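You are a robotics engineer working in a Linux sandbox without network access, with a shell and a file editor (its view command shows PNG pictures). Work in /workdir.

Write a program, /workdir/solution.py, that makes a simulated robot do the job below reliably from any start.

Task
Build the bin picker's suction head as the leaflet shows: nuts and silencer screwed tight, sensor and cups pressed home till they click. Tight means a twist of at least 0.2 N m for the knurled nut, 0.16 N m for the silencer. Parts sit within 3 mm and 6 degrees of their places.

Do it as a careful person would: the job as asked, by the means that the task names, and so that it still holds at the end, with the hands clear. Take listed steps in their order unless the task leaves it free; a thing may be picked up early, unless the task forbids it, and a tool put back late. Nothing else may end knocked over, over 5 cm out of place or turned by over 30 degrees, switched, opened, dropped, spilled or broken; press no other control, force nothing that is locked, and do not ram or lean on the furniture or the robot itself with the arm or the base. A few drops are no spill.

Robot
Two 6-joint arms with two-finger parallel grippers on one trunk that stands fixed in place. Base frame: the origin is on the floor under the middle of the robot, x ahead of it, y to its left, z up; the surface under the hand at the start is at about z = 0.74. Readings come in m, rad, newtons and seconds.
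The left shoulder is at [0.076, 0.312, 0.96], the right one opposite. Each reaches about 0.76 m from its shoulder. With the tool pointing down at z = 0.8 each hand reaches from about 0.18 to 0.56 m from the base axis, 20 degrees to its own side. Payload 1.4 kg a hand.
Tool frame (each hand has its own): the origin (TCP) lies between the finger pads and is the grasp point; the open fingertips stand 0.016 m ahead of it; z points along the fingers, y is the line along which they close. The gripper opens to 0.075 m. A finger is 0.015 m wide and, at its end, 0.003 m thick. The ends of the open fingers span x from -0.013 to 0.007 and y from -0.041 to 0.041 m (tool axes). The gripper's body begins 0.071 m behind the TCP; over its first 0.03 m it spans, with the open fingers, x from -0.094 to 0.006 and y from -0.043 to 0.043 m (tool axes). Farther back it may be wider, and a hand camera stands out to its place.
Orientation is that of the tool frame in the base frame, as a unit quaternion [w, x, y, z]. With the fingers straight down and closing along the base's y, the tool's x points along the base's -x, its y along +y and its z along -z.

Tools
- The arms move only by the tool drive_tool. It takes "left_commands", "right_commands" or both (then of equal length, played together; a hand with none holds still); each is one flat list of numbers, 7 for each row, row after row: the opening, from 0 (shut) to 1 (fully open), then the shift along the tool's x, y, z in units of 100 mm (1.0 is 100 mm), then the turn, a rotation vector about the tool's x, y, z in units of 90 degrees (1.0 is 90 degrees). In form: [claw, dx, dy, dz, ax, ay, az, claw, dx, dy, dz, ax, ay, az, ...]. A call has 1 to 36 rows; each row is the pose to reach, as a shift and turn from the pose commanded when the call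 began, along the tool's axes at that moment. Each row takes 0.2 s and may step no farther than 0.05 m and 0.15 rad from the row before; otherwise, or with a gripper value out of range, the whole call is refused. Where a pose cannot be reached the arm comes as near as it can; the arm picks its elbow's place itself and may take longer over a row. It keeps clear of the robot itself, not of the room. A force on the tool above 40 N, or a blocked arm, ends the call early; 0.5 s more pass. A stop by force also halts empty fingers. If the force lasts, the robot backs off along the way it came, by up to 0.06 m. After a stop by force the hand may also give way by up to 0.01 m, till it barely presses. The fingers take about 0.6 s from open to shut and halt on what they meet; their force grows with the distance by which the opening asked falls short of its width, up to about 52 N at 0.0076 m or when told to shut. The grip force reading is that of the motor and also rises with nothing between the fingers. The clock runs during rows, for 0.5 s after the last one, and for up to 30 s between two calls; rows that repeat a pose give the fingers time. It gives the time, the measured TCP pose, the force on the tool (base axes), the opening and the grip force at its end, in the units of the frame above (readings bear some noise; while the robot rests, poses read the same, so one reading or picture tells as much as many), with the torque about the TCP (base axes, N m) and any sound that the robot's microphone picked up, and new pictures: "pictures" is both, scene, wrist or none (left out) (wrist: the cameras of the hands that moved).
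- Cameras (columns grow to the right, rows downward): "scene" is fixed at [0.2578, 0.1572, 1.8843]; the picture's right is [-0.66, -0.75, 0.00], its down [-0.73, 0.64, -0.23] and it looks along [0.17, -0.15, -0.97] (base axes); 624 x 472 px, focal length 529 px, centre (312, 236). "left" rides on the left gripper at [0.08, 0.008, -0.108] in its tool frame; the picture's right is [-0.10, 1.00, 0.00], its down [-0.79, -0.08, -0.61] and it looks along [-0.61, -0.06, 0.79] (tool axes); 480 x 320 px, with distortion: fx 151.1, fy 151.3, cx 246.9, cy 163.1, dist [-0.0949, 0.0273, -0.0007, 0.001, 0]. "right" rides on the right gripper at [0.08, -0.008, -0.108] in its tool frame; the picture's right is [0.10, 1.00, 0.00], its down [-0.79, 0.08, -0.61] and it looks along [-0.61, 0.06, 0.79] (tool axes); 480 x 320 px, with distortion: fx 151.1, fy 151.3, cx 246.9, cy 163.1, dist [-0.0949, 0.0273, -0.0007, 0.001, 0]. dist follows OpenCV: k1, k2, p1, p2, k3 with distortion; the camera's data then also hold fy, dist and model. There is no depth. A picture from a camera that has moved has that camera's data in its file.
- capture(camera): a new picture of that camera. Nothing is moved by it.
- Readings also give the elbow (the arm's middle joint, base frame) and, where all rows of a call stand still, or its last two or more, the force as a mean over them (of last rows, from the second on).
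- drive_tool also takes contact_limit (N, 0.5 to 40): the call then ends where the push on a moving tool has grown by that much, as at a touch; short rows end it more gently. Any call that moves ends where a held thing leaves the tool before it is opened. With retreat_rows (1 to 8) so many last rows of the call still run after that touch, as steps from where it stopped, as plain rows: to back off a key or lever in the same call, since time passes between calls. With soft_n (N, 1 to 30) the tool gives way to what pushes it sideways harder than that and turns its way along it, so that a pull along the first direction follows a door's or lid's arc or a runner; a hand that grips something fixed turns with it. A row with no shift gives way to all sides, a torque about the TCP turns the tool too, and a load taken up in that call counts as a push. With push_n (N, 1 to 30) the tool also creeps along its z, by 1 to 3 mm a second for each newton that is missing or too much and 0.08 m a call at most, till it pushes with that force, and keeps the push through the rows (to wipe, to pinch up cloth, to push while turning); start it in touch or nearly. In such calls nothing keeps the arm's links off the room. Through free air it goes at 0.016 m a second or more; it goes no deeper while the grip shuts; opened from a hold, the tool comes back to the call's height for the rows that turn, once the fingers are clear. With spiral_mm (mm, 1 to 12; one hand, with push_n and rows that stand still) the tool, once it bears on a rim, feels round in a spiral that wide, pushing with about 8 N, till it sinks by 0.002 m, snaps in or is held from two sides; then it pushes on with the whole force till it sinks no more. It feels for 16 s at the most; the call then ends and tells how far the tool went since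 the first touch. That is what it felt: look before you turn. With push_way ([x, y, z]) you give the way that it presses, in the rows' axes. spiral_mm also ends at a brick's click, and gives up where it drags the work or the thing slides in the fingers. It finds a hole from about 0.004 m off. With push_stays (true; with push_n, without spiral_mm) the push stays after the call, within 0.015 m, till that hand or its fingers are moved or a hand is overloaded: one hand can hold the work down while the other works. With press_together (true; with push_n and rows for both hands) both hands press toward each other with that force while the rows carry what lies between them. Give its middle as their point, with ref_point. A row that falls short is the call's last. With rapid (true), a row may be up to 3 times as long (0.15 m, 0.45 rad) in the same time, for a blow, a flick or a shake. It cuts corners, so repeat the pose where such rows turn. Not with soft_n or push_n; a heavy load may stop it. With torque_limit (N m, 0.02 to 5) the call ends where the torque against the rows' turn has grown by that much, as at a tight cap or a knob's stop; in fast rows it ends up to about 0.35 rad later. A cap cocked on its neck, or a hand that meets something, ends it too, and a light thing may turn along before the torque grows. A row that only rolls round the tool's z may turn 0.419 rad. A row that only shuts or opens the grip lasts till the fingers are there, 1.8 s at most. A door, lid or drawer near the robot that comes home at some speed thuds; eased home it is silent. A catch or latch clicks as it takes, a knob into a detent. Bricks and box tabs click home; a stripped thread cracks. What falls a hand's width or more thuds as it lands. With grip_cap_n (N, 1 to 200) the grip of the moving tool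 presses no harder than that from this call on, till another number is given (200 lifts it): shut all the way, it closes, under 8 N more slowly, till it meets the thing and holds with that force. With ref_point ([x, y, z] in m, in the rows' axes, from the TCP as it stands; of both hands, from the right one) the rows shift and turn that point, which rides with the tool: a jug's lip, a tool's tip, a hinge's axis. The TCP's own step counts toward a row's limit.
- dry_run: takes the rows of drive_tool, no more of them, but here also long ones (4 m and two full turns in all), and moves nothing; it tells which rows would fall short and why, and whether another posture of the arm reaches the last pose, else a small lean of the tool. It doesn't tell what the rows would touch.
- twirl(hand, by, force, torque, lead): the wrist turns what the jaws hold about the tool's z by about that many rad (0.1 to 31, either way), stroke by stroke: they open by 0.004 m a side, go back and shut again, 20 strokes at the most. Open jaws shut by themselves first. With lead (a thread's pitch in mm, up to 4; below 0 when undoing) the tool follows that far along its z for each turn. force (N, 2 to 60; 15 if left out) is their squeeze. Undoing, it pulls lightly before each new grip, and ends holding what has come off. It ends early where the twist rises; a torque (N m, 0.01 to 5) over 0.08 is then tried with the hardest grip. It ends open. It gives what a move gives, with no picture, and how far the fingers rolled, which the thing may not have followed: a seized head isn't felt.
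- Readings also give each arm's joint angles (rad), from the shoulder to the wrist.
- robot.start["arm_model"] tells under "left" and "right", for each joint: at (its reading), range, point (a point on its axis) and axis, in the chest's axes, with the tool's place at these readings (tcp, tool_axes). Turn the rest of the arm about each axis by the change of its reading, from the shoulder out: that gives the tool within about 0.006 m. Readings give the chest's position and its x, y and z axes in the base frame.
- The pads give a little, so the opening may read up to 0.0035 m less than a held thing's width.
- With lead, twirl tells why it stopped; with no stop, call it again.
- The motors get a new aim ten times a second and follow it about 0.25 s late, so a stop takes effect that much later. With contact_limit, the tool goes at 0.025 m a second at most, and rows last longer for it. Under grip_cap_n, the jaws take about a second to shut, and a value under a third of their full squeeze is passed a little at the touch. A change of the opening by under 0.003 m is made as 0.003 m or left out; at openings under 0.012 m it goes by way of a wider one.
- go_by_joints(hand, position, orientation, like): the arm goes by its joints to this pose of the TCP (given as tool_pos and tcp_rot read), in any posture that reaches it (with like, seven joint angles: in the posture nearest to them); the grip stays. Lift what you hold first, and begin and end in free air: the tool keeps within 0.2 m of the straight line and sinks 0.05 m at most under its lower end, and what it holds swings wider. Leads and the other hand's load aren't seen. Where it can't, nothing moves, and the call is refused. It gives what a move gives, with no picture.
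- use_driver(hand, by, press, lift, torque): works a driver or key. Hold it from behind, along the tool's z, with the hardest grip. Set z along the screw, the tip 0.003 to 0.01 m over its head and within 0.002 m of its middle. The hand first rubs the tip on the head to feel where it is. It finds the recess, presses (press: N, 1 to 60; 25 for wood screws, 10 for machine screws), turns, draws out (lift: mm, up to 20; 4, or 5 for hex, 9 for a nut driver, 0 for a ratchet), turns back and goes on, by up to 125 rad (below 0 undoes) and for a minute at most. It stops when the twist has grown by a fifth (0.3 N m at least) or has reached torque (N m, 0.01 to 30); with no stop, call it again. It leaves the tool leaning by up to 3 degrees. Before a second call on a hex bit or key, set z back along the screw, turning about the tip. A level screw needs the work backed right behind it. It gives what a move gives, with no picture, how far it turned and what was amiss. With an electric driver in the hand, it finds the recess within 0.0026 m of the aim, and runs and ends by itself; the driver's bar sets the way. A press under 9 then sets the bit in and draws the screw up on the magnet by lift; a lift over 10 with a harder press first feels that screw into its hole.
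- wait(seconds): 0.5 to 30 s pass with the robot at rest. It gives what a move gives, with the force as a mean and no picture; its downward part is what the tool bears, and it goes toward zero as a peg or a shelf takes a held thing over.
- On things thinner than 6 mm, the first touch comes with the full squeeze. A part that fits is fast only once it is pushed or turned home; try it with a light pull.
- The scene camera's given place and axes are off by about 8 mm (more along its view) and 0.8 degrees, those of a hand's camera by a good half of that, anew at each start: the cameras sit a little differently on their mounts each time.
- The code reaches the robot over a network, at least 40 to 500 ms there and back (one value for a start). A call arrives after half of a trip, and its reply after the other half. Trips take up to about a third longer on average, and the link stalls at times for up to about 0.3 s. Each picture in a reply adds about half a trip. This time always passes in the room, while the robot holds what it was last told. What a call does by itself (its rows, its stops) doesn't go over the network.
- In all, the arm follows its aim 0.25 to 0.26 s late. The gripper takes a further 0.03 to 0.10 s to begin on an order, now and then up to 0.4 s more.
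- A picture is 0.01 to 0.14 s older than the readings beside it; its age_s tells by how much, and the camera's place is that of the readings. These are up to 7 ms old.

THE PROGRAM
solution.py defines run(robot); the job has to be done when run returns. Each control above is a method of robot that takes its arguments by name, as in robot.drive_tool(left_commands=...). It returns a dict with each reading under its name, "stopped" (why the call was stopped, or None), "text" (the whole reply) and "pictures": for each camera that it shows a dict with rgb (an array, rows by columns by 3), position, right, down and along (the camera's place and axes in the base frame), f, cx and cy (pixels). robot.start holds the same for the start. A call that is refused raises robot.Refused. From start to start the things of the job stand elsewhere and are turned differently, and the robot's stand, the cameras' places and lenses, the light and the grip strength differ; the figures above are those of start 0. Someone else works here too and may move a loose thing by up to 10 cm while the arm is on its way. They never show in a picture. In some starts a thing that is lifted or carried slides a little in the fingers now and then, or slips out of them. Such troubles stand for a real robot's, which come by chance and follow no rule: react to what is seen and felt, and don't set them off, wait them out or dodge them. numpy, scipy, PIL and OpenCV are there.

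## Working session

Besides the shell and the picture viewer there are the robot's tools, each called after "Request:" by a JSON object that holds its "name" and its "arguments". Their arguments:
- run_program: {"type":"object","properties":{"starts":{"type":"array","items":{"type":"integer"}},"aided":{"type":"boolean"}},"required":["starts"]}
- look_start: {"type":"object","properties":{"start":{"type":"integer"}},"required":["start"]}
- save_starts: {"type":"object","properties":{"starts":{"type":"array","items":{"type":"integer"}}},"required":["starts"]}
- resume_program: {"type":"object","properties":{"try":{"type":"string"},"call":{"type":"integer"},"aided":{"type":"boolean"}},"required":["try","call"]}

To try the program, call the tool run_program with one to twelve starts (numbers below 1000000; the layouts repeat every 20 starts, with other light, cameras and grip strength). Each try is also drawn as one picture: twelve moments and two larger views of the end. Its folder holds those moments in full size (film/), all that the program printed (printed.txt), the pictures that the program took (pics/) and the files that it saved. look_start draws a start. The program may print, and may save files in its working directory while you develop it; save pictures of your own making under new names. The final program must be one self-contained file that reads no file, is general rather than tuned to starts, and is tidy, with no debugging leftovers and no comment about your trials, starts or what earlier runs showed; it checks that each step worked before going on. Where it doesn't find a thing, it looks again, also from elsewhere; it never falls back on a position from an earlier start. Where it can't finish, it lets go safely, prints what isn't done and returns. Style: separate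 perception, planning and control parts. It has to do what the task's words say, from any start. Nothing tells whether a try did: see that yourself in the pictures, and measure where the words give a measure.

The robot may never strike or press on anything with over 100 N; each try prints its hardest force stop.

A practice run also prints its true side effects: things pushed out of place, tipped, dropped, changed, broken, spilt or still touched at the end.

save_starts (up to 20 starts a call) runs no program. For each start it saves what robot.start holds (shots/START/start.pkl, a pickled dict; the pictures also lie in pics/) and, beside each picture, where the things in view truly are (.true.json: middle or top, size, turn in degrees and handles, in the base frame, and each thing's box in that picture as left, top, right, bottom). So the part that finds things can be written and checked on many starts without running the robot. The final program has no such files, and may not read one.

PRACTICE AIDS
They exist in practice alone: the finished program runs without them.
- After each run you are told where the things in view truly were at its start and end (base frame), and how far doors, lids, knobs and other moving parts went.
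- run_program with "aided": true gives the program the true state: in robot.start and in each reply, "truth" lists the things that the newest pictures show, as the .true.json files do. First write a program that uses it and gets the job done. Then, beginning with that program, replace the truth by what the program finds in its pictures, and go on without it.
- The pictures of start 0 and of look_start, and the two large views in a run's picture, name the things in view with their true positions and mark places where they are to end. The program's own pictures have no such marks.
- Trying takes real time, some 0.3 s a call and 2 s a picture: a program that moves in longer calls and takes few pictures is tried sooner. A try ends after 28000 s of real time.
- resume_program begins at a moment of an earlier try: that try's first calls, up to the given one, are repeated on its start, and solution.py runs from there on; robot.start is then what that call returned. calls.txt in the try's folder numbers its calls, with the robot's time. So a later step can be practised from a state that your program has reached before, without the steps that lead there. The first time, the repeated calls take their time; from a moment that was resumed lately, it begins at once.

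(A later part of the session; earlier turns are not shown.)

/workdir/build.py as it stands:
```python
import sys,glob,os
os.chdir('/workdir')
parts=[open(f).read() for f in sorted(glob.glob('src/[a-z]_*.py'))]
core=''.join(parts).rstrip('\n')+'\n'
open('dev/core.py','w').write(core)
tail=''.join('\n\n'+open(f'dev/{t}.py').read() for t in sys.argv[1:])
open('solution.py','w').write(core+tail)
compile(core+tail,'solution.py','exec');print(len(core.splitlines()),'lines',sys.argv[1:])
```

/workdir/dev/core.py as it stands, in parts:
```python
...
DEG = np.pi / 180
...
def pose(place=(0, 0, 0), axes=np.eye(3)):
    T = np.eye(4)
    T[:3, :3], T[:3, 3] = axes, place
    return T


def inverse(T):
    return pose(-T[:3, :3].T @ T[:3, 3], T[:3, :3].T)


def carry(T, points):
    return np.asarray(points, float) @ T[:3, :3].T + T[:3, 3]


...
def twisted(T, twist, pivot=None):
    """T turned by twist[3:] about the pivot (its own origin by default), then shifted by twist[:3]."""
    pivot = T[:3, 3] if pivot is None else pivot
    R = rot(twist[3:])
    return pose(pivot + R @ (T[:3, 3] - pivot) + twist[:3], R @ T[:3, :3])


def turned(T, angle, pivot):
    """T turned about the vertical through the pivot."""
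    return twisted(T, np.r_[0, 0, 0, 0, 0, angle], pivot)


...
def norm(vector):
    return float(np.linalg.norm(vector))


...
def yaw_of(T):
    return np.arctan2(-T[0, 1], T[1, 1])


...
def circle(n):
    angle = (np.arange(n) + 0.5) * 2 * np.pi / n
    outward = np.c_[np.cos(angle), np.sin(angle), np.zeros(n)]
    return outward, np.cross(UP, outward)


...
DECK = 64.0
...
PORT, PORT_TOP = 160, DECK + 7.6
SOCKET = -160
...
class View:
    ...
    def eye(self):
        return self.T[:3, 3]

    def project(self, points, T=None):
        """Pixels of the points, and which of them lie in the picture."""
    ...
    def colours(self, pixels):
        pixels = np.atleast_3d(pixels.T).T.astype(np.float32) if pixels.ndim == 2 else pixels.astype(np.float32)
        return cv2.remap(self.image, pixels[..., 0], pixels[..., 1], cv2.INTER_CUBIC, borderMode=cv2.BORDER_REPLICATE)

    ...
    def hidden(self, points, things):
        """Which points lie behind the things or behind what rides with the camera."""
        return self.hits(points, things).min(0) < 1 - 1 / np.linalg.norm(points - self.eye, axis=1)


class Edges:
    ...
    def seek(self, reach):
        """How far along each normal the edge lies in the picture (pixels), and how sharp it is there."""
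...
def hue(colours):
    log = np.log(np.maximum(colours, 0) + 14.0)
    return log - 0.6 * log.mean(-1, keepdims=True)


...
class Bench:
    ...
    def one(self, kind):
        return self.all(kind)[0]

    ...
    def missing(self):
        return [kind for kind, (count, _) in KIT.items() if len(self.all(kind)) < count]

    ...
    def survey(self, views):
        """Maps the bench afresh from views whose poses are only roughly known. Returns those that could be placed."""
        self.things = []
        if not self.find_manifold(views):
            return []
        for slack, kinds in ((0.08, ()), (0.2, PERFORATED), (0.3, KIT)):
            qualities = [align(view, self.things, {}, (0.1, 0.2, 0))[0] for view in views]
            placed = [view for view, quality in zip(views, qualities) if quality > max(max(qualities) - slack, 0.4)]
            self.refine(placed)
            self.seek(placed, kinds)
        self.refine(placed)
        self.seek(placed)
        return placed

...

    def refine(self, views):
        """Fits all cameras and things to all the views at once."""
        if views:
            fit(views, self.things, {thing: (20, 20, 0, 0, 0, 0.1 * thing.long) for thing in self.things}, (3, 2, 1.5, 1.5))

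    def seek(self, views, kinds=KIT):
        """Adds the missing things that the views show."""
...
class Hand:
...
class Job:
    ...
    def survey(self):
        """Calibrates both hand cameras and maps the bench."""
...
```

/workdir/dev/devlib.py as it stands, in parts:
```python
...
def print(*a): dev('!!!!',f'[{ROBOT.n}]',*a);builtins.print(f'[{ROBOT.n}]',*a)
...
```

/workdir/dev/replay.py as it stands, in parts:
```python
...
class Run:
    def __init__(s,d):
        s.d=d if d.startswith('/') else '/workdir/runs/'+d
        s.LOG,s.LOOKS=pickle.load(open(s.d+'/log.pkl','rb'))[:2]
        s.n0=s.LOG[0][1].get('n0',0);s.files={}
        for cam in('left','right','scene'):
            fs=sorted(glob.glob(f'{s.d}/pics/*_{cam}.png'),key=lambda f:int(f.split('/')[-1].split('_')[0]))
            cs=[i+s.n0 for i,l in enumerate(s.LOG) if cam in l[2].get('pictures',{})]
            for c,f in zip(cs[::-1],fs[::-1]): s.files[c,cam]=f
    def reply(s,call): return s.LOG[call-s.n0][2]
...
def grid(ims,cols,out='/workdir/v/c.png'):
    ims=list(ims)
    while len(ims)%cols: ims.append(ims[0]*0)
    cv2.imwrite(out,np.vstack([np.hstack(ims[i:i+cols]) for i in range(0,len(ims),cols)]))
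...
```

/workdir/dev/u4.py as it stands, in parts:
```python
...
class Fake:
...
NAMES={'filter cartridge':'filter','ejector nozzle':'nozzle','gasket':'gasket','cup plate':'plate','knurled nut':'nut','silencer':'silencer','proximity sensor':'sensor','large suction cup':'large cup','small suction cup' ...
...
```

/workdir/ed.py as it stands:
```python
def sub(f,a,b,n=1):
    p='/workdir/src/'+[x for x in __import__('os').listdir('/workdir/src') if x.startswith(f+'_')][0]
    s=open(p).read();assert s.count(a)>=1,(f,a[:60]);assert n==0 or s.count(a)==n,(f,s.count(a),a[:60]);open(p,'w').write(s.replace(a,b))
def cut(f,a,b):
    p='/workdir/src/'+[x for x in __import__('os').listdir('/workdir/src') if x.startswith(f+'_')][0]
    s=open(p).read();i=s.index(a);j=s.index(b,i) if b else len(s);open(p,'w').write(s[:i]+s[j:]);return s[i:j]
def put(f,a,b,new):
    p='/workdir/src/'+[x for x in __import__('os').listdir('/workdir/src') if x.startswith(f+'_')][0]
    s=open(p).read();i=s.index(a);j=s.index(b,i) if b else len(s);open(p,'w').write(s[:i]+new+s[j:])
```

Request:
{"name": "run_program", "arguments": {"starts": [166,167,168,169,170,171,172,173,174,175,176,177], "aided": true}}

```text
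start 166: the program ran to its end; ended at 1174 s after 353 calls; force stops 0; side effects: none; picture: runs/052_start166/film.png
truly, at the start (base frame, m): filter cartridge middle [0.476, -0.18, 0.757], turned -90.0 degrees; filter cartridge middle [0.475, -0.264, 0.757], turned -87.0 degrees; filter cartridge middle [0.476, -0.306, 0.757], turned -90.0 degrees; filter cartridge middle [0.476, -0.39, 0.757], turned -90.0 degrees; ejector nozzle middle [0.476, -0.222, 0.764], turned -90.0 degrees; gasket middle [0.581, -0.305, 0.756], turned -90.0 degrees; cup plate middle [0.581, 0.405, 0.769], turned -90.0 degrees; knurled nut middle [0.451, 0.041, 0.748], turned -56.0 degrees; knurled nut middle [0.5, 0.148, 0.748], turned -81.0 degrees; silencer middle [0.347, 0.009, 0.758], turned -109.0 degrees; proximity sensor middle [0.476, -0.348, 0.766], turned -90.0 degrees; large suction cup middle [0.476, 0.478, 0.763], turned -90.0 degrees; small suction cup middle [0.476, 0.416, 0.763], turned -90.0 degrees; small suction cup middle [0.476, 0.292, 0.763], turned -90.0 degrees; large suction cup middle [0.476, 0.354, 0.763], turned -90.0 degrees
truly, at the end (base frame, m): gasket middle [0.565, 0.049, 0.806], turned -90.0 degrees; cup plate middle [0.566, 0.049, 0.823], turned -90.0 degrees; knurled nut middle [0.566, -0.054, 0.832], turned -95.0 degrees; knurled nut middle [0.566, 0.154, 0.832], turned -102.0 degrees; silencer middle [0.566, 0.21, 0.822], turned -73.0 degrees; proximity sensor middle [0.566, -0.11, 0.81], turned -63.0 degrees; large suction cup middle [0.566, 0.109, 0.845], turned -154.0 degrees; small suction cup middle [0.566, 0.069, 0.845], turned -141.0 degrees; small suction cup middle [0.566, 0.029, 0.845], turned -117.0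 degrees; large suction cup middle [0.566, -0.011, 0.845], turned -149.0 degrees
[353] The suction head is built.

start 167: the program ran to its end; ended at 1261 s after 416 calls; force stops 0; side effects: none; picture: runs/052_start167/film.png
truly, at the start (base frame, m): filter cartridge middle [0.476, -0.18, 0.757], turned -90.0 degrees; filter cartridge middle [0.476, -0.264, 0.757], turned -90.0 degrees; filter cartridge middle [0.476, -0.306, 0.757], turned -90.0 degrees; filter cartridge middle [0.476, -0.39, 0.757], turned -90.0 degrees; ejector nozzle middle [0.476, -0.222, 0.764], turned -90.0 degrees; gasket middle [0.581, -0.305, 0.756], turned -90.0 degrees; cup plate middle [0.581, 0.405, 0.769], turned -90.0 degrees; knurled nut middle [0.461, 0.092, 0.748], turned -106.0 degrees; knurled nut middle [0.526, 0.186, 0.748], turned -82.0 degrees; silencer middle [0.428, -0.113, 0.758], turned -94.0 degrees; proximity sensor middle [0.476, -0.348, 0.766], turned -90.0 degrees; large suction cup middle [0.476, 0.478, 0.763], turned -90.0 degrees; small suction cup middle [0.476, 0.416, 0.763], turned -90.0 degrees; small suction cup middle [0.476, 0.292, 0.763], turned -90.0 degrees; large suction cup middle [0.476, 0.354, 0.763], turned -90.0 degrees
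truly, at the end (base frame, m): gasket middle [0.565, 0.05, 0.806], turned -90.0 degrees; cup plate middle [0.565, 0.051, 0.823], turned -90.0 degrees; knurled nut middle [0.566, -0.054, 0.832], turned -147.0 degrees; knurled nut middle [0.566, 0.154, 0.832], turned -115.0 degrees; silencer middle [0.566, 0.21, 0.822], turned -57.0 degrees; proximity sensor middle [0.566, -0.11, 0.81], turned -62.0 degrees; large suction cup middle [0.566, 0.111, 0.845], turned -154.0 degrees; small suction cup middle [0.565, 0.071, 0.845], turned -141.0 degrees; small suction cup middle [0.565, 0.031, 0.845], turned -117.0 degrees; large suction cup middle [0.565, -0.009, 0.845], turned -150.0 degrees
[416] The suction head is built.

start 168: the program ran to its end; ended at 1228 s after 396 calls; force stops 0; side effects: none; picture: runs/052_start168/film.png
truly, at the start (base frame, m): filter cartridge middle [0.476, -0.18, 0.757], turned -90.0 degrees; filter cartridge middle [0.476, -0.264, 0.757], turned -90.0 degrees; filter cartridge middle [0.476, -0.306, 0.757], turned -90.0 degrees; filter cartridge middle [0.476, -0.39, 0.757], turned -90.0 degrees; ejector nozzle middle [0.476, -0.222, 0.764], turned -90.0 degrees; gasket middle [0.585, -0.306, 0.756], turned -90.0 degrees; cup plate middle [0.581, 0.405, 0.769], turned -90.0 degrees; knurled nut middle [0.395, 0.089, 0.748], turned -62.0 degrees; knurled nut middle [0.477, 0.095, 0.748], turned -121.0 degrees; silencer middle [0.419, -0.017, 0.758], turned -109.0 degrees; proximity sensor middle [0.476, -0.348, 0.766], turned -90.0 degrees; large suction cup middle [0.476, 0.478, 0.763], turned -90.0 degrees; small suction cup middle [0.476, 0.416, 0.763], turned -90.0 degrees; small suction cup middle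 [0.476, 0.292, 0.763], turned -90.0 degrees; large suction cup middle [0.476, 0.354, 0.763], turned -90.0 degrees
truly, at the end (base frame, m): gasket middle [0.565, 0.05, 0.806], turned -90.0 degrees; cup plate middle [0.565, 0.051, 0.823], turned -90.0 degrees; knurled nut middle [0.566, -0.054, 0.832], turned -110.0 degrees; knurled nut middle [0.566, 0.154, 0.832], turned -133.0 degrees; silencer middle [0.566, 0.21, 0.822], turned -78.0 degrees; proximity sensor middle [0.566, -0.11, 0.81], turned -63.0 degrees; large suction cup middle [0.565, 0.111, 0.845], turned -154.0 degrees; small suction cup middle [0.565, 0.071, 0.845], turned -140.0 degrees; small suction cup middle [0.565, 0.031, 0.845], turned -117.0 degrees; large suction cup middle [0.565, -0.009, 0.845], turned -149.0 degrees
[396] The suction head is built.

start 169: the program ran to its end; ended at 1189 s after 364 calls; force stops 0; side effects: none; picture: runs/052_start169/film.png
truly, at the start (base frame, m): filter cartridge middle [0.476, -0.18, 0.757], turned -90.0 degrees; filter cartridge middle [0.476, -0.264, 0.757], turned -90.0 degrees; filter cartridge middle [0.476, -0.306, 0.757], turned -90.0 degrees; filter cartridge middle [0.476, -0.39, 0.757], turned -90.0 degrees; ejector nozzle middle [0.476, -0.222, 0.764], turned -90.0 degrees; gasket middle [0.581, -0.305, 0.756], turned -90.0 degrees; cup plate middle [0.581, 0.405, 0.769], turned -90.0 degrees; knurled nut middle [0.493, 0.021, 0.748], turned -53.0 degrees; knurled nut middle [0.51, 0.213, 0.748], turned -99.0 degrees; silencer middle [0.383, -0.015, 0.758], turned -112.0 degrees; proximity sensor middle [0.476, -0.348, 0.766], turned -90.0 degrees; large suction cup middle [0.476, 0.478, 0.763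], turned -90.0 degrees; small suction cup middle [0.476, 0.416, 0.763], turned -90.0 degrees; small suction cup middle [0.476, 0.292, 0.763], turned -90.0 degrees; large suction cup middle [0.476, 0.354, 0.763], turned -90.0 degrees
truly, at the end (base frame, m): gasket middle [0.566, 0.049, 0.806], turned -90.0 degrees; cup plate middle [0.566, 0.05, 0.823], turned -90.0 degrees; knurled nut middle [0.566, -0.054, 0.832], turned -78.0 degrees; knurled nut middle [0.566, 0.154, 0.832], turned -126.0 degrees; silencer middle [0.566, 0.21, 0.822], turned -78.0 degrees; proximity sensor middle [0.566, -0.11, 0.81], turned -63.0 degrees; large suction cup middle [0.566, 0.11, 0.845], turned -154.0 degrees; small suction cup middle [0.566, 0.07, 0.845], turned -141.0 degrees; small suction cup middle [0.566, 0.03, 0.845], turned -117.0 degrees; large suction cup middle [0.566, -0.01, 0.845], turned -150.0 degrees
[364] The suction head is built.

start 170: the program ran to its end; ended at 725 s after 152 calls; force stops 0; side effects: none; picture: runs/052_start170/film.png
truly, at the start (base frame, m): filter cartridge middle [0.476, -0.18, 0.757], turned -90.0 degrees; filter cartridge middle [0.476, -0.264, 0.757], turned -90.0 degrees; filter cartridge middle [0.476, -0.306, 0.757], turned -90.0 degrees; filter cartridge middle [0.476, -0.39, 0.757], turned -90.0 degrees; ejector nozzle middle [0.476, -0.222, 0.764], turned -90.0 degrees; gasket middle [0.581, -0.305, 0.756], turned -90.0 degrees; cup plate middle [0.581, 0.405, 0.769], turned -90.0 degrees; knurled nut middle [0.41, 0.049, 0.748], turned -75.0 degrees; knurled nut middle [0.492, 0.157, 0.748], turned -123.0 degrees; silencer middle [0.478, -0.027, 0.758], turned -58.0 degrees; proximity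 sensor middle [0.476, -0.348, 0.766], turned -90.0 degrees; large suction cup middle [0.476, 0.478, 0.763], turned -90.0 degrees; small suction cup middle [0.476, 0.416, 0.763], turned -90.0 degrees; small suction cup middle [0.476, 0.292, 0.763], turned -90.0 degrees; large suction cup middle [0.476, 0.354, 0.763], turned -90.0 degrees
truly, at the end (base frame, m): filter cartridge middle [0.565, -0.011, 0.801], turned -75.0 degrees; filter cartridge middle [0.566, 0.029, 0.801], turned -62.0 degrees; filter cartridge middle [0.565, 0.07, 0.801], turned -54.0 degrees; filter cartridge middle [0.566, 0.11, 0.801], turned -37.0 degrees; ejector nozzle middle [0.565, -0.112, 0.808], turned -75.0 degrees; gasket middle [0.581, -0.305, 0.756], turned -90.0 degrees; cup plate middle [0.581, 0.405, 0.769], turned -90.0 degrees; knurled nut middle [0.41, 0.049, 0.748], turned -75.0 degrees; knurled nut middle [0.492, 0.157, 0.748], turned -123.0 degrees; silencer middle [0.478, -0.027, 0.758], turned -58.0 degrees; proximity sensor middle [0.476, -0.348, 0.766], turned -90.0 degrees; large suction cup middle [0.476, 0.478, 0.763], turned -90.0 degrees; small suction cup middle [0.476, 0.416, 0.763], turned -90.0 degrees; small suction cup middle [0.476, 0.292, 0.763], turned -90.0 degrees; large suction cup middle [0.476, 0.354, 0.763], turned -90.0 degrees
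[49] Trying again, as the gasket is out of reach.
[50] Trying again, as the gasket is out of reach.
[61] Trying again, as the gasket is out of reach.
[69] Trying again, as the gasket is out of reach.
[76] Trying again, as the gasket is out of reach.
[88] Trying again, as the gasket is out of reach.
[101] Trying again, as the gasket is out of reach.
[106] Trying again, as the gasket is out of reach.
[118] Trying again, as the gasket is out of reach.
[131] Trying again, as the gasket is out of reach.
[135] Trying again, as the gasket is out of reach.
[147] Trying again, as the gasket is out of reach.
[151] Stopped, as the gasket is out of reach.
[152] Not done: gasket at 0 mm along the manifold, plate at 0 mm along the manifold, nut at 104 mm along the manifold, nut at -104 mm along the manifold, silencer at 160 mm along the manifold, sensor at -160 mm along the manifold, small cup at -20 mm along the manifold, small cup at 20 mm along the manifold, large cup at -60 mm along the manifold, large cup at 60 mm along the manifold

start 171: the program ran to its end; ended at 1226 s after 421 calls; force stops 0; side effects: none; picture: runs/052_start171/film.png
truly, at the start (base frame, m): filter cartridge middle [0.476, -0.18, 0.757], turned -90.0 degrees; filter cartridge middle [0.476, -0.264, 0.757], turned -90.0 degrees; filter cartridge middle [0.476, -0.306, 0.757], turned -90.0 degrees; filter cartridge middle [0.476, -0.39, 0.757], turned -90.0 degrees; ejector nozzle middle [0.476, -0.222, 0.764], turned -90.0 degrees; gasket middle [0.581, -0.305, 0.756], turned -90.0 degrees; cup plate middle [0.581, 0.405, 0.769], turned -90.0 degrees; knurled nut middle [0.444, 0.072, 0.748], turned -70.0 degrees; knurled nut middle [0.383, 0.099, 0.748], turned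 -64.0 degrees; silencer middle [0.428, -0.005, 0.758], turned -125.0 degrees; proximity sensor middle [0.476, -0.348, 0.766], turned -90.0 degrees; large suction cup middle [0.476, 0.478, 0.763], turned -90.0 degrees; small suction cup middle [0.476, 0.416, 0.763], turned -90.0 degrees; small suction cup middle [0.476, 0.292, 0.763], turned -90.0 degrees; large suction cup middle [0.476, 0.354, 0.763], turned -90.0 degrees
truly, at the end (base frame, m): gasket middle [0.566, 0.05, 0.806], turned -90.0 degrees; cup plate middle [0.566, 0.05, 0.823], turned -90.0 degrees; knurled nut middle [0.566, -0.054, 0.832], turned -110.0 degrees; knurled nut middle [0.566, 0.154, 0.832], turned -71.0 degrees; silencer middle [0.566, 0.21, 0.822], turned -96.0 degrees; proximity sensor middle [0.566, -0.11, 0.81], turned -63.0 degrees; large suction cup middle [0.566, 0.11, 0.845], turned -154.0 degrees; small suction cup middle [0.566, 0.07, 0.845], turned -141.0 degrees; small suction cup middle [0.566, 0.03, 0.845], turned -116.0 degrees; large suction cup middle [0.566, -0.01, 0.845], turned -148.0 degrees
[421] The suction head is built.

start 172: the program ran to its end; ended at 1197 s after 418 calls; force stops 0; side effects: none; picture: runs/052_start172/film.png
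truly, at the start (base frame, m): filter cartridge middle [0.476, -0.18, 0.757], turned -90.0 degrees; filter cartridge middle [0.476, -0.264, 0.757], turned -90.0 degrees; filter cartridge middle [0.476, -0.306, 0.757], turned -90.0 degrees; filter cartridge middle [0.476, -0.39, 0.757], turned -90.0 degrees; ejector nozzle middle [0.476, -0.222, 0.764], turned -90.0 degrees; gasket middle [0.581, -0.305, 0.756], turned -90.0 degrees; cup plate middle [0.581, 0.405, 0.769], turned -90.0 degrees; knurled nut middle [0.448, 0.014, 0.748], turned -95.0 degrees; knurled nut middle [0.496, 0.086, 0.748], turned -124.0 degrees; silencer middle [0.372, -0.026, 0.758], turned -105.0 degrees; proximity sensor middle [0.476, -0.348, 0.766], turned -90.0 degrees; large suction cup middle [0.476, 0.478, 0.763], turned -90.0 degrees; small suction cup middle [0.476, 0.416, 0.763], turned -90.0 degrees; small suction cup middle [0.476, 0.292, 0.763], turned -90.0 degrees; large suction cup middle [0.476, 0.354, 0.763], turned -90.0 degrees
truly, at the end (base frame, m): gasket middle [0.566, 0.049, 0.806], turned -90.0 degrees; cup plate middle [0.566, 0.049, 0.823], turned -90.0 degrees; knurled nut middle [0.566, -0.054, 0.832], turned -134.0 degrees; knurled nut middle [0.566, 0.154, 0.832], turned -158.0 degrees; silencer middle [0.566, 0.21, 0.822], turned -68.0 degrees; proximity sensor middle [0.566, -0.11, 0.81], turned -63.0 degrees; large suction cup middle [0.566, 0.109, 0.845], turned -155.0 degrees; small suction cup middle [0.566, 0.069, 0.845], turned -141.0 degrees; small suction cup middle [0.566, 0.029, 0.845], turned -117.0 degrees; large suction cup middle [0.566, -0.011, 0.845], turned -149.0 degrees
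[418] The suction head is built.

start 173: the program ran to its end; ended at 1375 s after 423 calls; force stops 0; side effects: none; picture: runs/052_start173/film.png
truly, at the start (base frame, m): filter cartridge middle [0.476, -0.18, 0.757], turned -90.0 degrees; filter cartridge middle [0.476, -0.264, 0.757], turned -90.0 degrees; filter cartridge middle [0.476, -0.306, 0.757], turned -90.0 degrees; filter cartridge middle [0.476, -0.39, 0.757], turned -90.0 degrees; ejector nozzle middle [0.476, -0.222, 0.764], turned -90.0 degrees; gasket middle [0.581, -0.305, 0.756], turned -90.0 degrees; cup plate middle [0.581, 0.405, 0.769], turned -90.0 degrees; knurled nut middle [0.452, 0.097, 0.748], turned -59.0 degrees; knurled nut middle [0.456, 0.222, 0.748], turned -84.0 degrees; silencer middle [0.486, -0.025, 0.758], turned -120.0 degrees; proximity sensor middle [0.476, -0.348, 0.766], turned -90.0 degrees; large suction cup middle [0.476, 0.478, 0.763], turned -90.0 degrees; small suction cup middle [0.476, 0.416, 0.763], turned -90.0 degrees; small suction cup middle [0.476, 0.292, 0.763], turned -90.0 degrees; large suction cup middle [0.476, 0.354, 0.763], turned -90.0 degrees
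truly, at the end (base frame, m): gasket middle [0.566, 0.05, 0.806], turned -90.0 degrees; cup plate middle [0.566, 0.05, 0.823], turned -90.0 degrees; knurled nut middle [0.566, -0.054, 0.832], turned -93.0 degrees; knurled nut middle [0.566, 0.154, 0.832], turned -114.0 degrees; silencer middle [0.566, 0.21, 0.822], turned -106.0 degrees; proximity sensor middle [0.566, -0.11, 0.81], turned -63.0 degrees; large suction cup middle [0.566, 0.11, 0.845], turned -155.0 degrees; small suction cup middle [0.566, 0.07, 0.845], turned -140.0 degrees; small suction cup middle [0.566, 0.03, 0.845], turned -117.0 degrees; large suction cup middle [0.566, -0.01, 0.845], turned -149.0 degrees
[182] Trying again, as the right arm was stopped: stopped in row 12 (right hand): the held thing left the tool; the commanded pose is now the measured one.
[186] Trying again, as the nut rests otherwise than it seemed.
[304] Trying again, as the silencer is not where it was.
[423] The suction head is built.

start 174: the program ran to its end; ended at 1146 s after 380 calls; force stops 0; side effects: none; picture: runs/052_start174/film.png
truly, at the start (base frame, m): filter cartridge middle [0.476, -0.18, 0.757], turned -90.0 degrees; filter cartridge middle [0.476, -0.264, 0.757], turned -90.0 degrees; filter cartridge middle [0.476, -0.306, 0.757], turned -90.0 degrees; filter cartridge middle [0.476, -0.39, 0.757], turned -90.0 degrees; ejector nozzle middle [0.476, -0.222, 0.764], turned -90.0 degrees; gasket middle [0.581, -0.305, 0.756], turned -90.0 degrees; cup plate middle [0.581, 0.405, 0.769], turned -90.0 degrees; knurled nut middle [0.482, 0.136, 0.748], turned -57.0 degrees; knurled nut middle [0.464, 0.083, 0.748], turned -113.0 degrees; silencer middle [0.503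, -0.117, 0.758], turned -115.0 degrees; proximity sensor middle [0.476, -0.348, 0.766], turned -90.0 degrees; large suction cup middle [0.476, 0.478, 0.763], turned -90.0 degrees; small suction cup middle [0.476, 0.416, 0.763], turned -90.0 degrees; small suction cup middle [0.476, 0.292, 0.763], turned -90.0 degrees; large suction cup middle [0.476, 0.354, 0.763], turned -90.0 degrees
truly, at the end (base frame, m): gasket middle [0.565, 0.049, 0.806], turned -90.0 degrees; cup plate middle [0.565, 0.05, 0.823], turned -90.0 degrees; knurled nut middle [0.566, 0.154, 0.832], turned -76.0 degrees; knurled nut middle [0.566, -0.054, 0.832], turned -156.0 degrees; silencer middle [0.566, 0.21, 0.822], turned -82.0 degrees; proximity sensor middle [0.566, -0.11, 0.81], turned -62.0 degrees; large suction cup middle [0.565, 0.11, 0.845], turned -154.0 degrees; small suction cup middle [0.565, 0.07, 0.845], turned -141.0 degrees; small suction cup middle [0.565, 0.03, 0.845], turned -117.0 degrees; large suction cup middle [0.565, -0.01, 0.845], turned -149.0 degrees
[380] The suction head is built.

start 175: the program ran to its end; ended at 1187 s after 363 calls; force stops 0; side effects: none; picture: runs/052_start175/film.png
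truly, at the start (base frame, m): filter cartridge middle [0.476, -0.18, 0.757], turned -90.0 degrees; filter cartridge middle [0.476, -0.264, 0.757], turned -90.0 degrees; filter cartridge middle [0.476, -0.306, 0.757], turned -90.0 degrees; filter cartridge middle [0.476, -0.39, 0.757], turned -90.0 degrees; ejector nozzle middle [0.476, -0.222, 0.764], turned -90.0 degrees; gasket middle [0.581, -0.305, 0.756], turned -90.0 degrees; cup plate middle [0.581, 0.405, 0.769], turned -90.0 degrees; knurled nut middle [0.501, 0.071, 0.748], turned -74.0 degrees; knurled nut middle [0.447, 0.198, 0.748], turned -97.0 degrees; silencer middle [0.409, 0.03, 0.758], turned -78.0 degrees; proximity sensor middle [0.476, -0.348, 0.766], turned -90.0 degrees; large suction cup middle [0.476, 0.478, 0.763], turned -90.0 degrees; small suction cup middle [0.476, 0.416, 0.763], turned -90.0 degrees; small suction cup middle [0.476, 0.292, 0.763], turned -90.0 degrees; large suction cup middle [0.476, 0.354, 0.763], turned -90.0 degrees
truly, at the end (base frame, m): gasket middle [0.566, 0.05, 0.806], turned -90.0 degrees; cup plate middle [0.565, 0.05, 0.823], turned -90.0 degrees; knurled nut middle [0.566, -0.054, 0.832], turned -84.0 degrees; knurled nut middle [0.566, 0.154, 0.832], turned -122.0 degrees; silencer middle [0.566, 0.21, 0.822], turned -51.0 degrees; proximity sensor middle [0.566, -0.11, 0.81], turned -63.0 degrees; large suction cup middle [0.565, 0.11, 0.845], turned -155.0 degrees; small suction cup middle [0.565, 0.07, 0.845], turned -141.0 degrees; small suction cup middle [0.565, 0.03, 0.845], turned -117.0 degrees; large suction cup middle [0.565, -0.01, 0.845], turned -148.0 degrees
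[363] The suction head is built.

start 176: the program ran to its end; ended at 1414 s after 429 calls; force stops 0; side effects: none; picture: runs/052_start176/film.png
truly, at the start (base frame, m): filter cartridge middle [0.526, -0.23, 0.757], turned -90.0 degrees; filter cartridge middle [0.526, -0.314, 0.757], turned -90.0 degrees; filter cartridge middle [0.526, -0.356, 0.757], turned -90.0 degrees; filter cartridge middle [0.526, -0.44, 0.757], turned -90.0 degrees; ejector nozzle middle [0.526, -0.272, 0.764], turned -90.0 degrees; gasket middle [0.631, -0.355, 0.756], turned -90.0 degrees; cup plate middle [0.631, 0.355, 0.769], turned -90.0 degrees; knurled nut middle [0.477, 0.108, 0.748], turned -96.0 degrees; knurled nut middle [0.497, 0.057, 0.748], turned -103.0 degrees; silencer middle [0.57, -0.175, 0.758], turned -108.0 degrees; proximity sensor middle [0.526, -0.398, 0.766], turned -90.0 degrees; large suction cup middle [0.526, 0.428, 0.763], turned -90.0 degrees; small suction cup middle [0.526, 0.366, 0.763], turned -90.0 degrees; small suction cup middle [0.526, 0.242, 0.763], turned -90.0 degrees; large suction cup middle [0.526, 0.304, 0.763], turned -90.0 degrees
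truly, at the end (base frame, m): gasket middle [0.616, -0.001, 0.806], turned -90.0 degrees; cup plate middle [0.616, -0.001, 0.823], turned -90.0 degrees; knurled nut middle [0.616, 0.104, 0.832], turned -117.0 degrees; knurled nut middle [0.616, -0.104, 0.832], turned -148.0 degrees; silencer middle [0.616, 0.16, 0.822], turned -53.0 degrees; proximity sensor middle [0.616, -0.16, 0.81], turned -64.0 degrees; large suction cup middle [0.616, 0.059, 0.845], turned -149.0 degrees; small suction cup middle [0.616, 0.019, 0.845], turned -137.0 degrees; small suction cup middle [0.616, -0.021, 0.845], turned -113.0 degrees; large suction cup middle [0.617, -0.061, 0.845], turned -144.0 degrees
[429] The suction head is built.

start 177: the program ran to its end; ended at 1179 s after 373 calls; force stops 0; side effects: none; picture: runs/052_start177/film.png
truly, at the start (base frame, m): filter cartridge middle [0.476, -0.18, 0.757], turned -90.0 degrees; filter cartridge middle [0.476, -0.264, 0.757], turned -90.0 degrees; filter cartridge middle [0.476, -0.306, 0.757], turned -90.0 degrees; filter cartridge middle [0.477, -0.391, 0.757], turned -88.0 degrees; ejector nozzle middle [0.476, -0.222, 0.764], turned -90.0 degrees; gasket middle [0.581, -0.305, 0.756], turned -90.0 degrees; cup plate middle [0.581, 0.405, 0.769], turned -90.0 degrees; knurled nut middle [0.424, 0.041, 0.748], turned -118.0 degrees; knurled nut middle [0.394, 0.109, 0.748], turned -112.0 degrees; silencer middle [0.51, -0.122, 0.758], turned -65.0 degrees; proximity sensor middle [0.476, -0.348, 0.766], turned -90.0 degrees; large suction cup middle [0.476, 0.478, 0.763], turned -90.0 degrees; small suction cup middle [0.476, 0.416, 0.763], turned -90.0 degrees; small suction cup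 middle [0.476, 0.292, 0.763], turned -90.0 degrees; large suction cup middle [0.476, 0.354, 0.763], turned -90.0 degrees
truly, at the end (base frame, m): gasket middle [0.565, 0.049, 0.806], turned -90.0 degrees; cup plate middle [0.565, 0.05, 0.823], turned -90.0 degrees; knurled nut middle [0.566, -0.054, 0.832], turned -162.0 degrees; knurled nut middle [0.566, 0.154, 0.832], turned -119.0 degrees; silencer middle [0.566, 0.21, 0.822], turned -42.0 degrees; proximity sensor middle [0.566, -0.11, 0.81], turned -62.0 degrees; large suction cup middle [0.565, 0.11, 0.845], turned -154.0 degrees; small suction cup middle [0.565, 0.07, 0.845], turned -141.0 degrees; small suction cup middle [0.565, 0.03, 0.845], turned -117.0 degrees; large suction cup middle [0.566, -0.01, 0.845], turned -148.0 degrees
[168] Trying again, as the nut is not where it was.
[373] The suction head is built.
```

```bash
cd /workdir/dev; export OMP_NUM_THREADS=1 OPENBLAS_NUM_THREADS=1; head -24 ../runs/052_start170/dev.txt | cut -c1-260; cat u4.py; python3 - <<'E'
from replay import *
R=Run('052_start170');ims=[]
for (c,cam),f in sorted(R.files.items()):
    if 0<c<9 and cam!='scene': im=cv2.imread(f)[::-1,::-1].copy();cv2.putText(im,f'{c}{cam}',(3,14),0,0.5,(0,255,255),1);ims.append(im)
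grid(ims,3)
E
```

```text
[5] l move w=75.0 F=[0.7 -0.2 1.0] Mz=0.05 off=[1.8 -0.2 2.0] [0.0 0.0 0.3]
SURVEY [567.0 46.8 740.0] 179.5 gasket[-29.8 710.1] plate[-31.3 -712.3] large cup[179.6 -610.2] large cup[179.0 -734.3] small cup[179.3 -486.3] small cup[178.9 -610.7] sensor[179.2 796.2] nozzle[179.7 544.0] filter[179.8 670.1] filter[179.8 544.2] filter[179.7
######## fit ('nozzle', 160) call 7 t=19 cpu=17 real=79
---- pick nozzle [474.4 -224.9 744.0] r c=0.9 ln=27 h=10>[20]
[8] r move q=0.87 sur=[-2.1 -0.7 0.6] nozzle:0.94 w=26.4 F=[-0.5 0.5 1.0] Mz=-0.02 off=[-4.1 -0.2 -2.4] [0.0 -0.3 0.2] TRUE=[ 476 -222  764] 0/-90 e-t=[180.2 544.1 -0.2]
[9] r settle q=1.00 sur=[0.3 -1.3 0.0] nozzle:0.81 w=26.4 F=[-3.2 -0.6 -0.4] Mz=0.01 off=[-1.1 -1.0 -1.6] [-0.0 0.3 -0.2] TRUE=[ 476 -222  764] 0/-90 e-t=[180.2 544.1 -0.1]
[10] r pick q=0.99 sur=[0.1 0.1 -0.1] nozzle:0.76 w=11.8 F=[-0.3 0.1 0.7] Mz=0.04 TRUE=[ 476 -223  764] 1/-90 e-t=[180.1 545.7 -0.1]
[11] r move q=0.76 sur=[0.2 -2.4 -1.6]  w=11.8 F=[-3.4 -1.3 -0.9] Mz=-0.04 off=[1.5 -2.6 0.6] [-0.2 -0.2 -0.3] TRUE=[ 568 -113  852] 0/-80 e-t=[-4.1 325.2 0.2]
      load q=0.82 moved=[-0.0 0.0 0.1] [-0.0 0.0 0.0] foot=[567.2 -115.9 832.4] rv=[-0.2 -0.1 9.4] e-t=[-4.1 325.2 0.4]
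[12] r settle q=0.79 sur=[-0.1 0.3 -0.4]  w=11.8 F=[-3.5 -1.6 -0.8] Mz=-0.01 off=[-0.6 1.1 -1.1] [-0.0 0.1 0.1] TRUE=[ 566 -109  836] 1/-80 e-t=[0.2 317.4 0.5]
      load q=0.86 moved=[0.0 0.0 0.1] [-0.0 0.0 0.0] foot=[564.9 -112.1 816.6] rv=[-0.0 0.1 9.7] e-t=[0.2 317.4 0.6]
[13] r settle q=0.78 sur=[-0.4 0.8 -0.0]  w=11.8 F=[0.4 0.8 -0.1] Mz=-0.01 off=[0.7 1.5 0.6] [0.1 -0.3 0.1] TRUE=[ 567 -108  838] 1/-80 e-t=[-2.3 315.9 0.3]
      load q=0.82 moved=[-0.0 0.0 -0.1] [-0.0 0.0 -0.0] foot=[566.6 -111.5 818.2] rv=[0.1 -0.3 9.8] e-t=[-2.3 315.9 0.2]
[14] r settle q=0.78 sur=[0.0 -0.0 0.1]  w=11.8 F=[2.3 1.3 -1.3] Mz=-0.02 off=[-0.1 0.6 -0.3] [-0.0 -0.1 0.1] TRUE=[ 566 -109  837] 1/-80 e-t=[-0.4 318.0 0.4]
      load q=0.91 moved=[-0.0 0.0 -0.0] [-0.0 0.0 -0.0] foot=[565.5 -112.6 817.4] rv=[-0.1 -0.0 9.8] e-t=[-0.4 317.9 0.4]
[15] r enter q=0.82 sur=[0.7 0.1 -0.2]  w=11.8 F=[-4.2 -1.7 -1.1] Mz=-0.01 off=[-2.7 -1.6 -6.6] [-0.2 1.0 0.0] TRUE=[ 563 -112  823] 1/-80 e-t=[5.7 323.2 -0.1]
      load q=0.84 moved=[0.0 -0.0 -0.2] [-0.0 0.0 0.0] foot=[562.1 -115.0 802.7] rv=[-0.1 1.0 9.7] e-t=[5.6 323.3 -0.3]
[16] r release q=0.80 sur=[-0.2 -0.1 -0.4] nozzle:0.77 w=21.7 F=[0.3 -0.7 -0.8] Mz=0.00 off=[-0.2 -0.1 0.1] [-0.1 0.2 0.0] TRUE=[ 565 -112  808] 0/-75 e-t=[0.3 321.9 -1.7]
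######## fit ('filter', 60) call 16 t=57 cpu=19 real=125
---- pick filter [474.8 -182.7 744.0] r c=1.6 ln=36 h=16>[30]
[17] r move q=0.96 sur=[-0.5 -1.0 1.1] filter:0.91 w=30.7 F=[0.4 -1.5 0.9] Mz=0.00 off=[-2.7 -1.2 -0.1] [-0.2 0.2 0.0] TRUE=[ 476 -180  757] 0/-90 e-t=[179.9 459.8 -0.1]
[18] r settle q=0.94 sur=[-0.5 -0.0 0.5] filter:0.82 w=30.7 F=[-0.7 0.1 1.4] Mz=0.05 off=[-2.0 0.2 -0.8] [-0.1 0.3 0.2] TRUE=[ 476 -180  757] 0/-90 e-t=[179.9 459.8 0.0]
[19] r settle q=0.98 sur=[-0.2 -0.0 0.0] filter:0.85 w=30.7 F=[-1.2 1.3 0.2] Mz=-0.01 off=[2.1 1.4 2.0] [0.2 -0.3 0.0] TRUE=[ 476 -180  757] 0/-90 e-t=[179.9 460.0 0.0]
[20] r settle q=0.99 sur=[-0.0 -0.4 -0.1] filter:0.82 w=30.7 F=[0.3 0.0 -0.7] Mz=0.02 off=[-0.1 -0.0 0.5] [-0.0 0.2 0.1] TRUE=[ 476 -180  757] 0/-90 e-t=[180.0 459.9 0.0]
from replay import *
import core,re,time
class Done(Exception): pass
class Fake:
    Refused=KeyError
    def __init__(s,R): s.R=R;s.n=0;s.start=s.rep(0)
    def rep(s,n):
        r=dict(s.R.reply(n));r['pictures']={c:s.R.picture(n,c) for c in r.get('pictures',{}) if (n,c) in s.R.files};return r
    def drive_tool(s,**k):
        s.n+=1;return s.rep(s.n)
OUT=[]
def confirm(self,kind,guesses,views):
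    found,tried=[],[]
    for score,T in guesses:
        thing,slotted=Thing(kind,T),kind in RACKED and T[2,3]>TABLE+2
        doubt,reaches=(((15,15,0,0,0,0.05),(8,5,3,2,1.5)) if thing.long else ((1,1,0,0,0,0),(2,1.5)) if slotted else ((6,6,0,0,0,0),(4,2.5,1.5)))
        if self.has_room(thing) and all(norm(thing.place-place)>5+10*thing.long for place in tried):
            tried.append(thing.place)
            support=fit(views,[thing],{thing:doubt},reaches,near(self.things,thing.place,200),steady=True)
            tried.append(thing.place);shown=share(support[thing],150 if thing.long else 35)
            OUT.append((kind,slotted,score,shown,support[thing],thing.place.copy(),[fit([v],[thing],{},(1.5,),near(self.things,thing.place,200),steady=True)[thing] for v in views] if False else None))
            if shown>0.5 and (thing.long or shown+score>1.05): found.append((shown+score,thing))
    return [thing for _,thing in sorted(found,key=lambda pair:-pair[0])]
NAMES={'filter cartridge':'filter','ejector nozzle':'nozzle','gasket':'gasket','cup plate':'plate','knurled nut':'nut','silencer':'silencer','proximity sensor':'sensor','large suction cup':'large cup','small suction cup':'small cup'}
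if __name__=='__main__':
    Bench.confirm=confirm;Job.search=lambda s,p=None:None;ALL=[]
    for d in sys.argv[2:]:
        R=Run(d);job=Job(Fake(R));OUT.clear();job.survey();tr=R.reply(0)['truth']
        for n in range(1,8): tr=tr+(R.reply(n).get('truth') or [])
        for k,sl,sc,sh,su,p,_ in OUT:
            ds=[norm(np.array(t['centre'][:2])*1e3-p[:2]) for t in tr if NAMES.get(t['name'])==k]
            if ds: ALL.append((d,k,sl,sc,sh,su,p,min(ds)<15))
        print(d,job.bench.missing(),flush=True)
    pickle.dump(ALL,open(sys.argv[1],'wb'))
```

View /workdir/v/c.png

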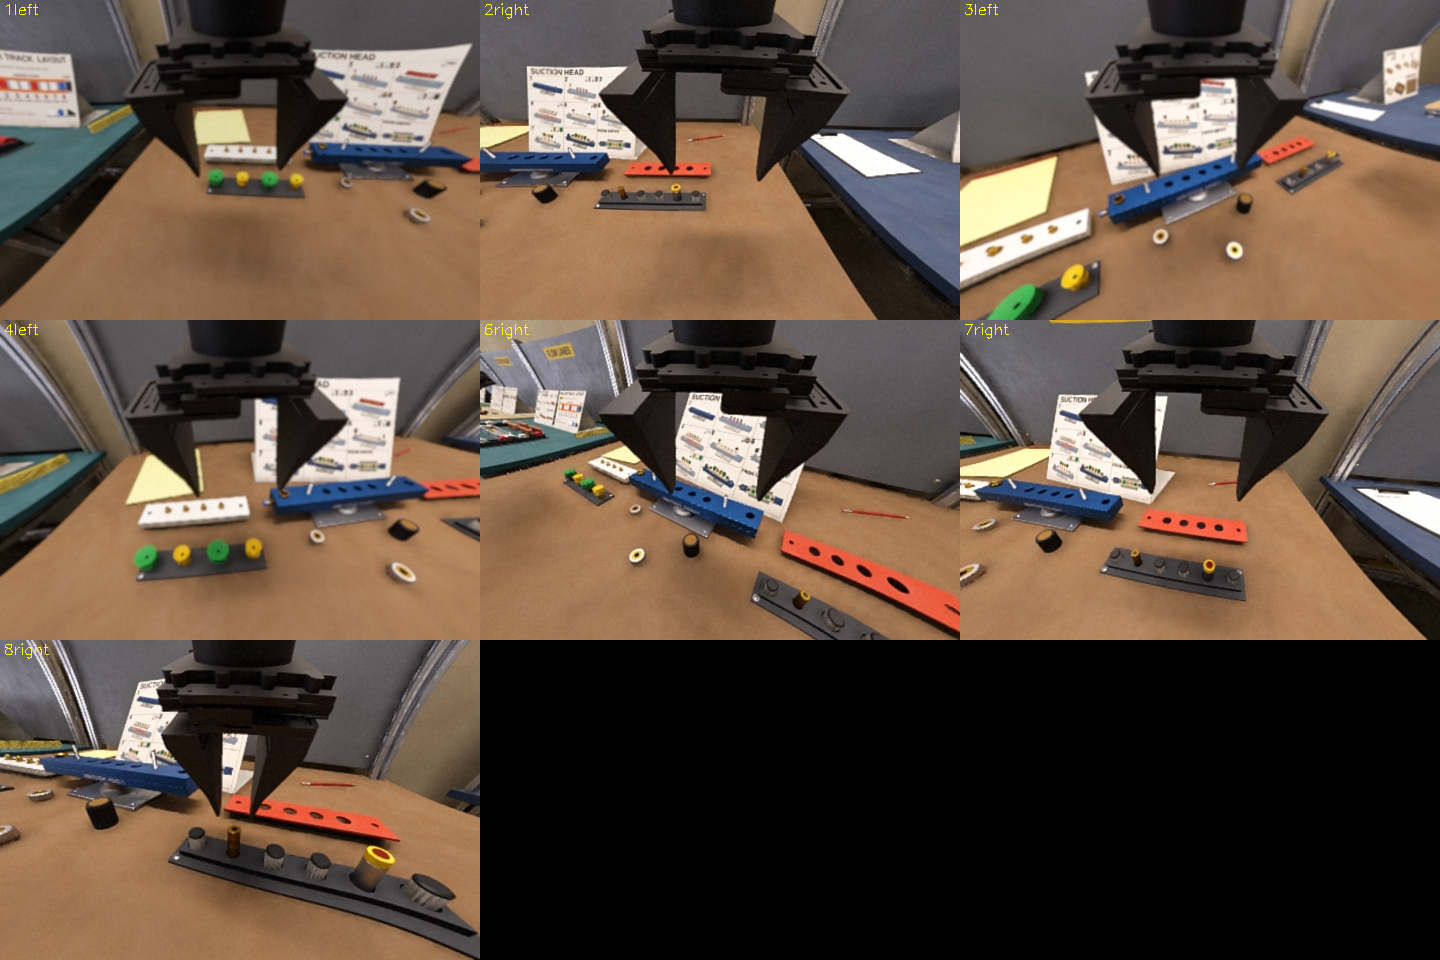

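```bash
cd /workdir; python3 - <<'E'
import sys;sys.path.insert(0,'/workdir')
from ed import *
sub('d',"""            self.refine(placed)
            self.seek(placed, kinds)
""","""            self.find_port(placed)
            self.refine(placed)
            self.seek(placed, kinds)
""")
sub('d','''    def refine(self, views):''','''    def find_port(self, views):
        """Turns the manifold end for end if the views show more brass, and less blue, at its other end."""
        def brass(y):
            points = carry(manifold.T, np.r_[circle(8)[0] * 5, circle(16)[0] * 9.5] + (0, y, DECK + 3))
            found = [np.zeros((1, 3))]
            for view in views:
                pixels, inside = view.project(points)
                found.append(hue(view.colours(pixels)[0][inside & ~view.hidden(points, [])]))
            return np.mean(np.vstack(found) @ (1, 0, -1))

        manifold = self.one('manifold')
        if brass(SOCKET) > brass(PORT):
            manifold.T = turned(manifold.T, np.pi, manifold.place)

    def refine(self, views):''')
E
python3 build.py devlib; cd dev; cat > u27.py <<'E'
# replay surveys (optionally with disturbed pictures) and compare with the truth
from replay import *
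import core,re,time,os
from u4 import Fake,NAMES
class Noisy(Fake):
    def __init__(s,R,seed):
        s.seed=seed;rng=np.random.default_rng(seed);s.rng=rng
        s.par={c:(rng.uniform(0.75,1.25)*rng.uniform(0.94,1.06,3),rng.uniform(0.01,0.6),rng.uniform(0,3),rng.normal(0,0.012,3),rng.normal(0,2,3)) for c in('left','right','scene')}
        Fake.__init__(s,R)
    def rep(s,n):
        r=Fake.rep(s,n)
        if not s.seed: return r
        for c,p in r['pictures'].items():
            g,b,z,rv,sh=s.par[c];im=cv2.GaussianBlur(p['rgb'].astype(np.float32),(0,0),b)*g
            p['rgb']=np.clip(im+s.rng.normal(0,z,im.shape),0,255).astype(np.uint8)
        return r
M=[]
_fp=Bench.find_port
src=open('core.py').read()
import inspect,textwrap
code=textwrap.dedent(inspect.getsource(_fp)).replace("    if brass(SOCKET)","    M.append(round(float(brass(PORT)-brass(SOCKET)),2))\n    if brass(SOCKET)")
exec(code,globals());Bench.find_port=find_port
_seen=Hand.view
def view(self,doubt):
    v=_seen(self,doubt);r=self.robot
    if r.seed and doubt[0]:
        rv,sh=r.par[self.side][3:];v.T=v.expected=twisted(v.T,np.r_[sh+r.rng.normal(0,1,3),rv+r.rng.normal(0,0.005,3)],v.pivot)
    return v
Hand.view=view
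Job.search=lambda s,p=None:None
def check(d,seed):
    R=Run(d);job=Job(Noisy(R,seed));M.clear()
    try: job.survey()
    except Exception as e: return f'FAIL {e!r}'
    tr=R.reply(0)['truth'];o=np.array([50,-50,0])*(int(d.split('start')[-1])%20==16)
    B=job.bench;m=B.one('manifold');Y=pose(np.array([565.5,49.5,740])+o)@inverse(m.T);bad=[]
    if abs(yaw_of(m.T))>0.1 or norm(Y[:3,3]+(Y[:3,:3]-np.eye(3))@m.place)>20: bad.append(f'MANIFOLD {m.place} {yaw_of(m.T)/DEG:.0f}')
    for k,p in(('rack',(476,-285,740)),('tray',(476,385,740))):
        e=carry(Y,B.one(k).place)-p-o
        if norm(e)>6: bad.append(f'{k}{e[:2]}')
    for t in B.things:
        ts=[np.array(q['centre'])*1e3 for q in tr if NAMES.get(q['name'])==t.kind]
        if ts:
            e=min((carry(Y,t.place)-q for q in ts),key=lambda e:norm(e[:2]))[:2]
            if norm(e)>6: bad.append(f'{t.kind}{e}')
    return f"{M} {'BAD' if bad else ''} {bad or ''} {'missing '+str(B.missing()) if B.missing() else ''}"
if __name__=='__main__':
    part,seed=int(sys.argv[1]),int(sys.argv[2])
    ds={}
    for d in sorted(glob.glob('/workdir/runs/0[345]*_start*')):
        if os.path.exists(d+'/log.pkl') and int(d.split('/')[-1][:3]) in (32,33,41,46,47,48,52,53,54,55,56,57,58): ds[int(d.split('start')[-1])]=d
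    for i,(n,d) in enumerate(sorted(ds.items(),reverse=True)):
        if i%2==part:
            try: print(d[-12:],seed and seed*1000+n,check(d,seed and seed*1000+n),flush=True)
            except Exception as e: print(d,'ERR',repr(e),flush=True)
E
export OMP_NUM_THREADS=1 OPENBLAS_NUM_THREADS=1; (timeout 560 python3 u27.py 0 0 > /tmp/s0.txt 2>&1 & timeout 560 python3 u27.py 1 0 > /tmp/s1.txt 2>&1; wait); cat /tmp/s0.txt /tmp/s1.txt | cut -c1-200
```

```text
1977 lines ['devlib']
052_start177 0 [1.51, 1.52, 1.54]   
052_start175 0 [1.66, 1.64, 1.63]   
052_start173 0 [1.66, 1.68, 1.25]   
052_start171 0 [1.43, 1.49, 1.45]   
052_start169 0 [1.57, 1.53, 1.56]   
052_start167 0 [1.62, 1.67, 1.67]   
048_start165 0 [1.61, 1.59, 1.59]   missing ['nut']
048_start163 0 [1.53, 1.62, 1.61]   
048_start161 0 [1.57, 1.6, 1.57]   
048_start159 0 [1.42, 1.44, 1.39]   
048_start157 0 [1.57, 1.6, 1.6]   
048_start155 0 [1.66, 1.65, 1.64]   
047_start153 0 [1.72, 1.75, 1.77]   
047_start151 0 [1.7, 1.73, 1.73]   
047_start149 0 [1.52, 1.53, 1.49]   
047_start147 0 [1.65, 1.64, 1.66]   
047_start145 0 [1.66, 1.61, 1.6]   missing ['nut']
046_start142 0 [1.63, 1.62, 1.63]   
046_start140 0 [1.56, 1.6, 1.64]   
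046_start138 0 [1.75, 1.77, 1.74]   
047_start136 0 [1.52, 1.55, 1.57]   
047_start134 0 [1.49, 1.55, 1.54]   
046_start132 0 [1.68, 1.68, 1.71]   
041_start130 0 [1.57, 1.56, 1.56]   
041_start128 0 [1.61, 1.63, 1.64]   
041_start126 0 [1.48, 1.44, 1.43]   
041_start124 0 [1.57, 1.61, 1.62]   
052_start176 0 [1.49, 1.52, 1.52]   
052_start174 0 [1.7, 1.68, 1.67]   
052_start172 0 [1.55, 1.55, 1.56]   
052_start170 0 [-1.42, 1.43, 1.37]   
052_start168 0 [1.55, 1.56, 1.51]   
052_start166 0 [1.49, 1.52, 1.54]   
048_start164 0 [1.42, 1.45, 1.42]   
048_start162 0 [1.52, 1.51, 1.52]   
048_start160 0 [1.56, 1.61, 1.61]   
048_start158 0 [1.55, 1.56, 1.54]   
048_start156 0 [1.45, 1.32, 1.31]   
048_start154 0 [1.43, 1.42, 1.34]   
047_start152 0 [1.69, 1.68, 1.66]   
047_start150 0 [1.59, 1.58, 1.59]   
047_start148 0 [1.68, 1.69, 1.69]   
047_start146 0 [1.53, 1.59, 1.59]   
046_start144 0 [1.47, 1.49, 1.49]   
046_start141 0 [1.61, 1.66, 1.62]   
046_start139 0 [1.56, 1.54, 1.52]   
046_start137 0 [1.72, 1.73, 1.76]   
046_start135 0 [1.69, 1.68, 1.67]   
046_start133 0 [1.47, 1.45, 1.48]   
041_start131 0 [1.45, 1.48, 1.52]   
041_start129 0 [1.7, 1.71, 1.69]   
041_start127 0 [1.67, 1.66, 1.65]   
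041_start125 0 [1.59, 1.57, 1.56]   missing ['nut']
041_start123 0 [1.64, 1.67, 1.67]   
041_start121 0 [1.51, 1.55, 1.58]   
```

```bash
cd /workdir/dev; export OMP_NUM_THREADS=1 OPENBLAS_NUM_THREADS=1; (timeout 1500 python3 u27.py 0 1 > /tmp/s0.txt 2>&1 & timeout 1500 python3 u27.py 1 1 > /tmp/s1.txt 2>&1; wait); cat /tmp/s0.txt /tmp/s1.txt | wc -l; cat /tmp/s0.txt /tmp/s1.txt | grep -E "BAD|FAIL|ERR|missing|\[-|, -" | cut -c1-260
```

```text
Still running in the background as job /tmp/bash_jobs.1000/7b1e33b6ebe0 (pid 14314).
```

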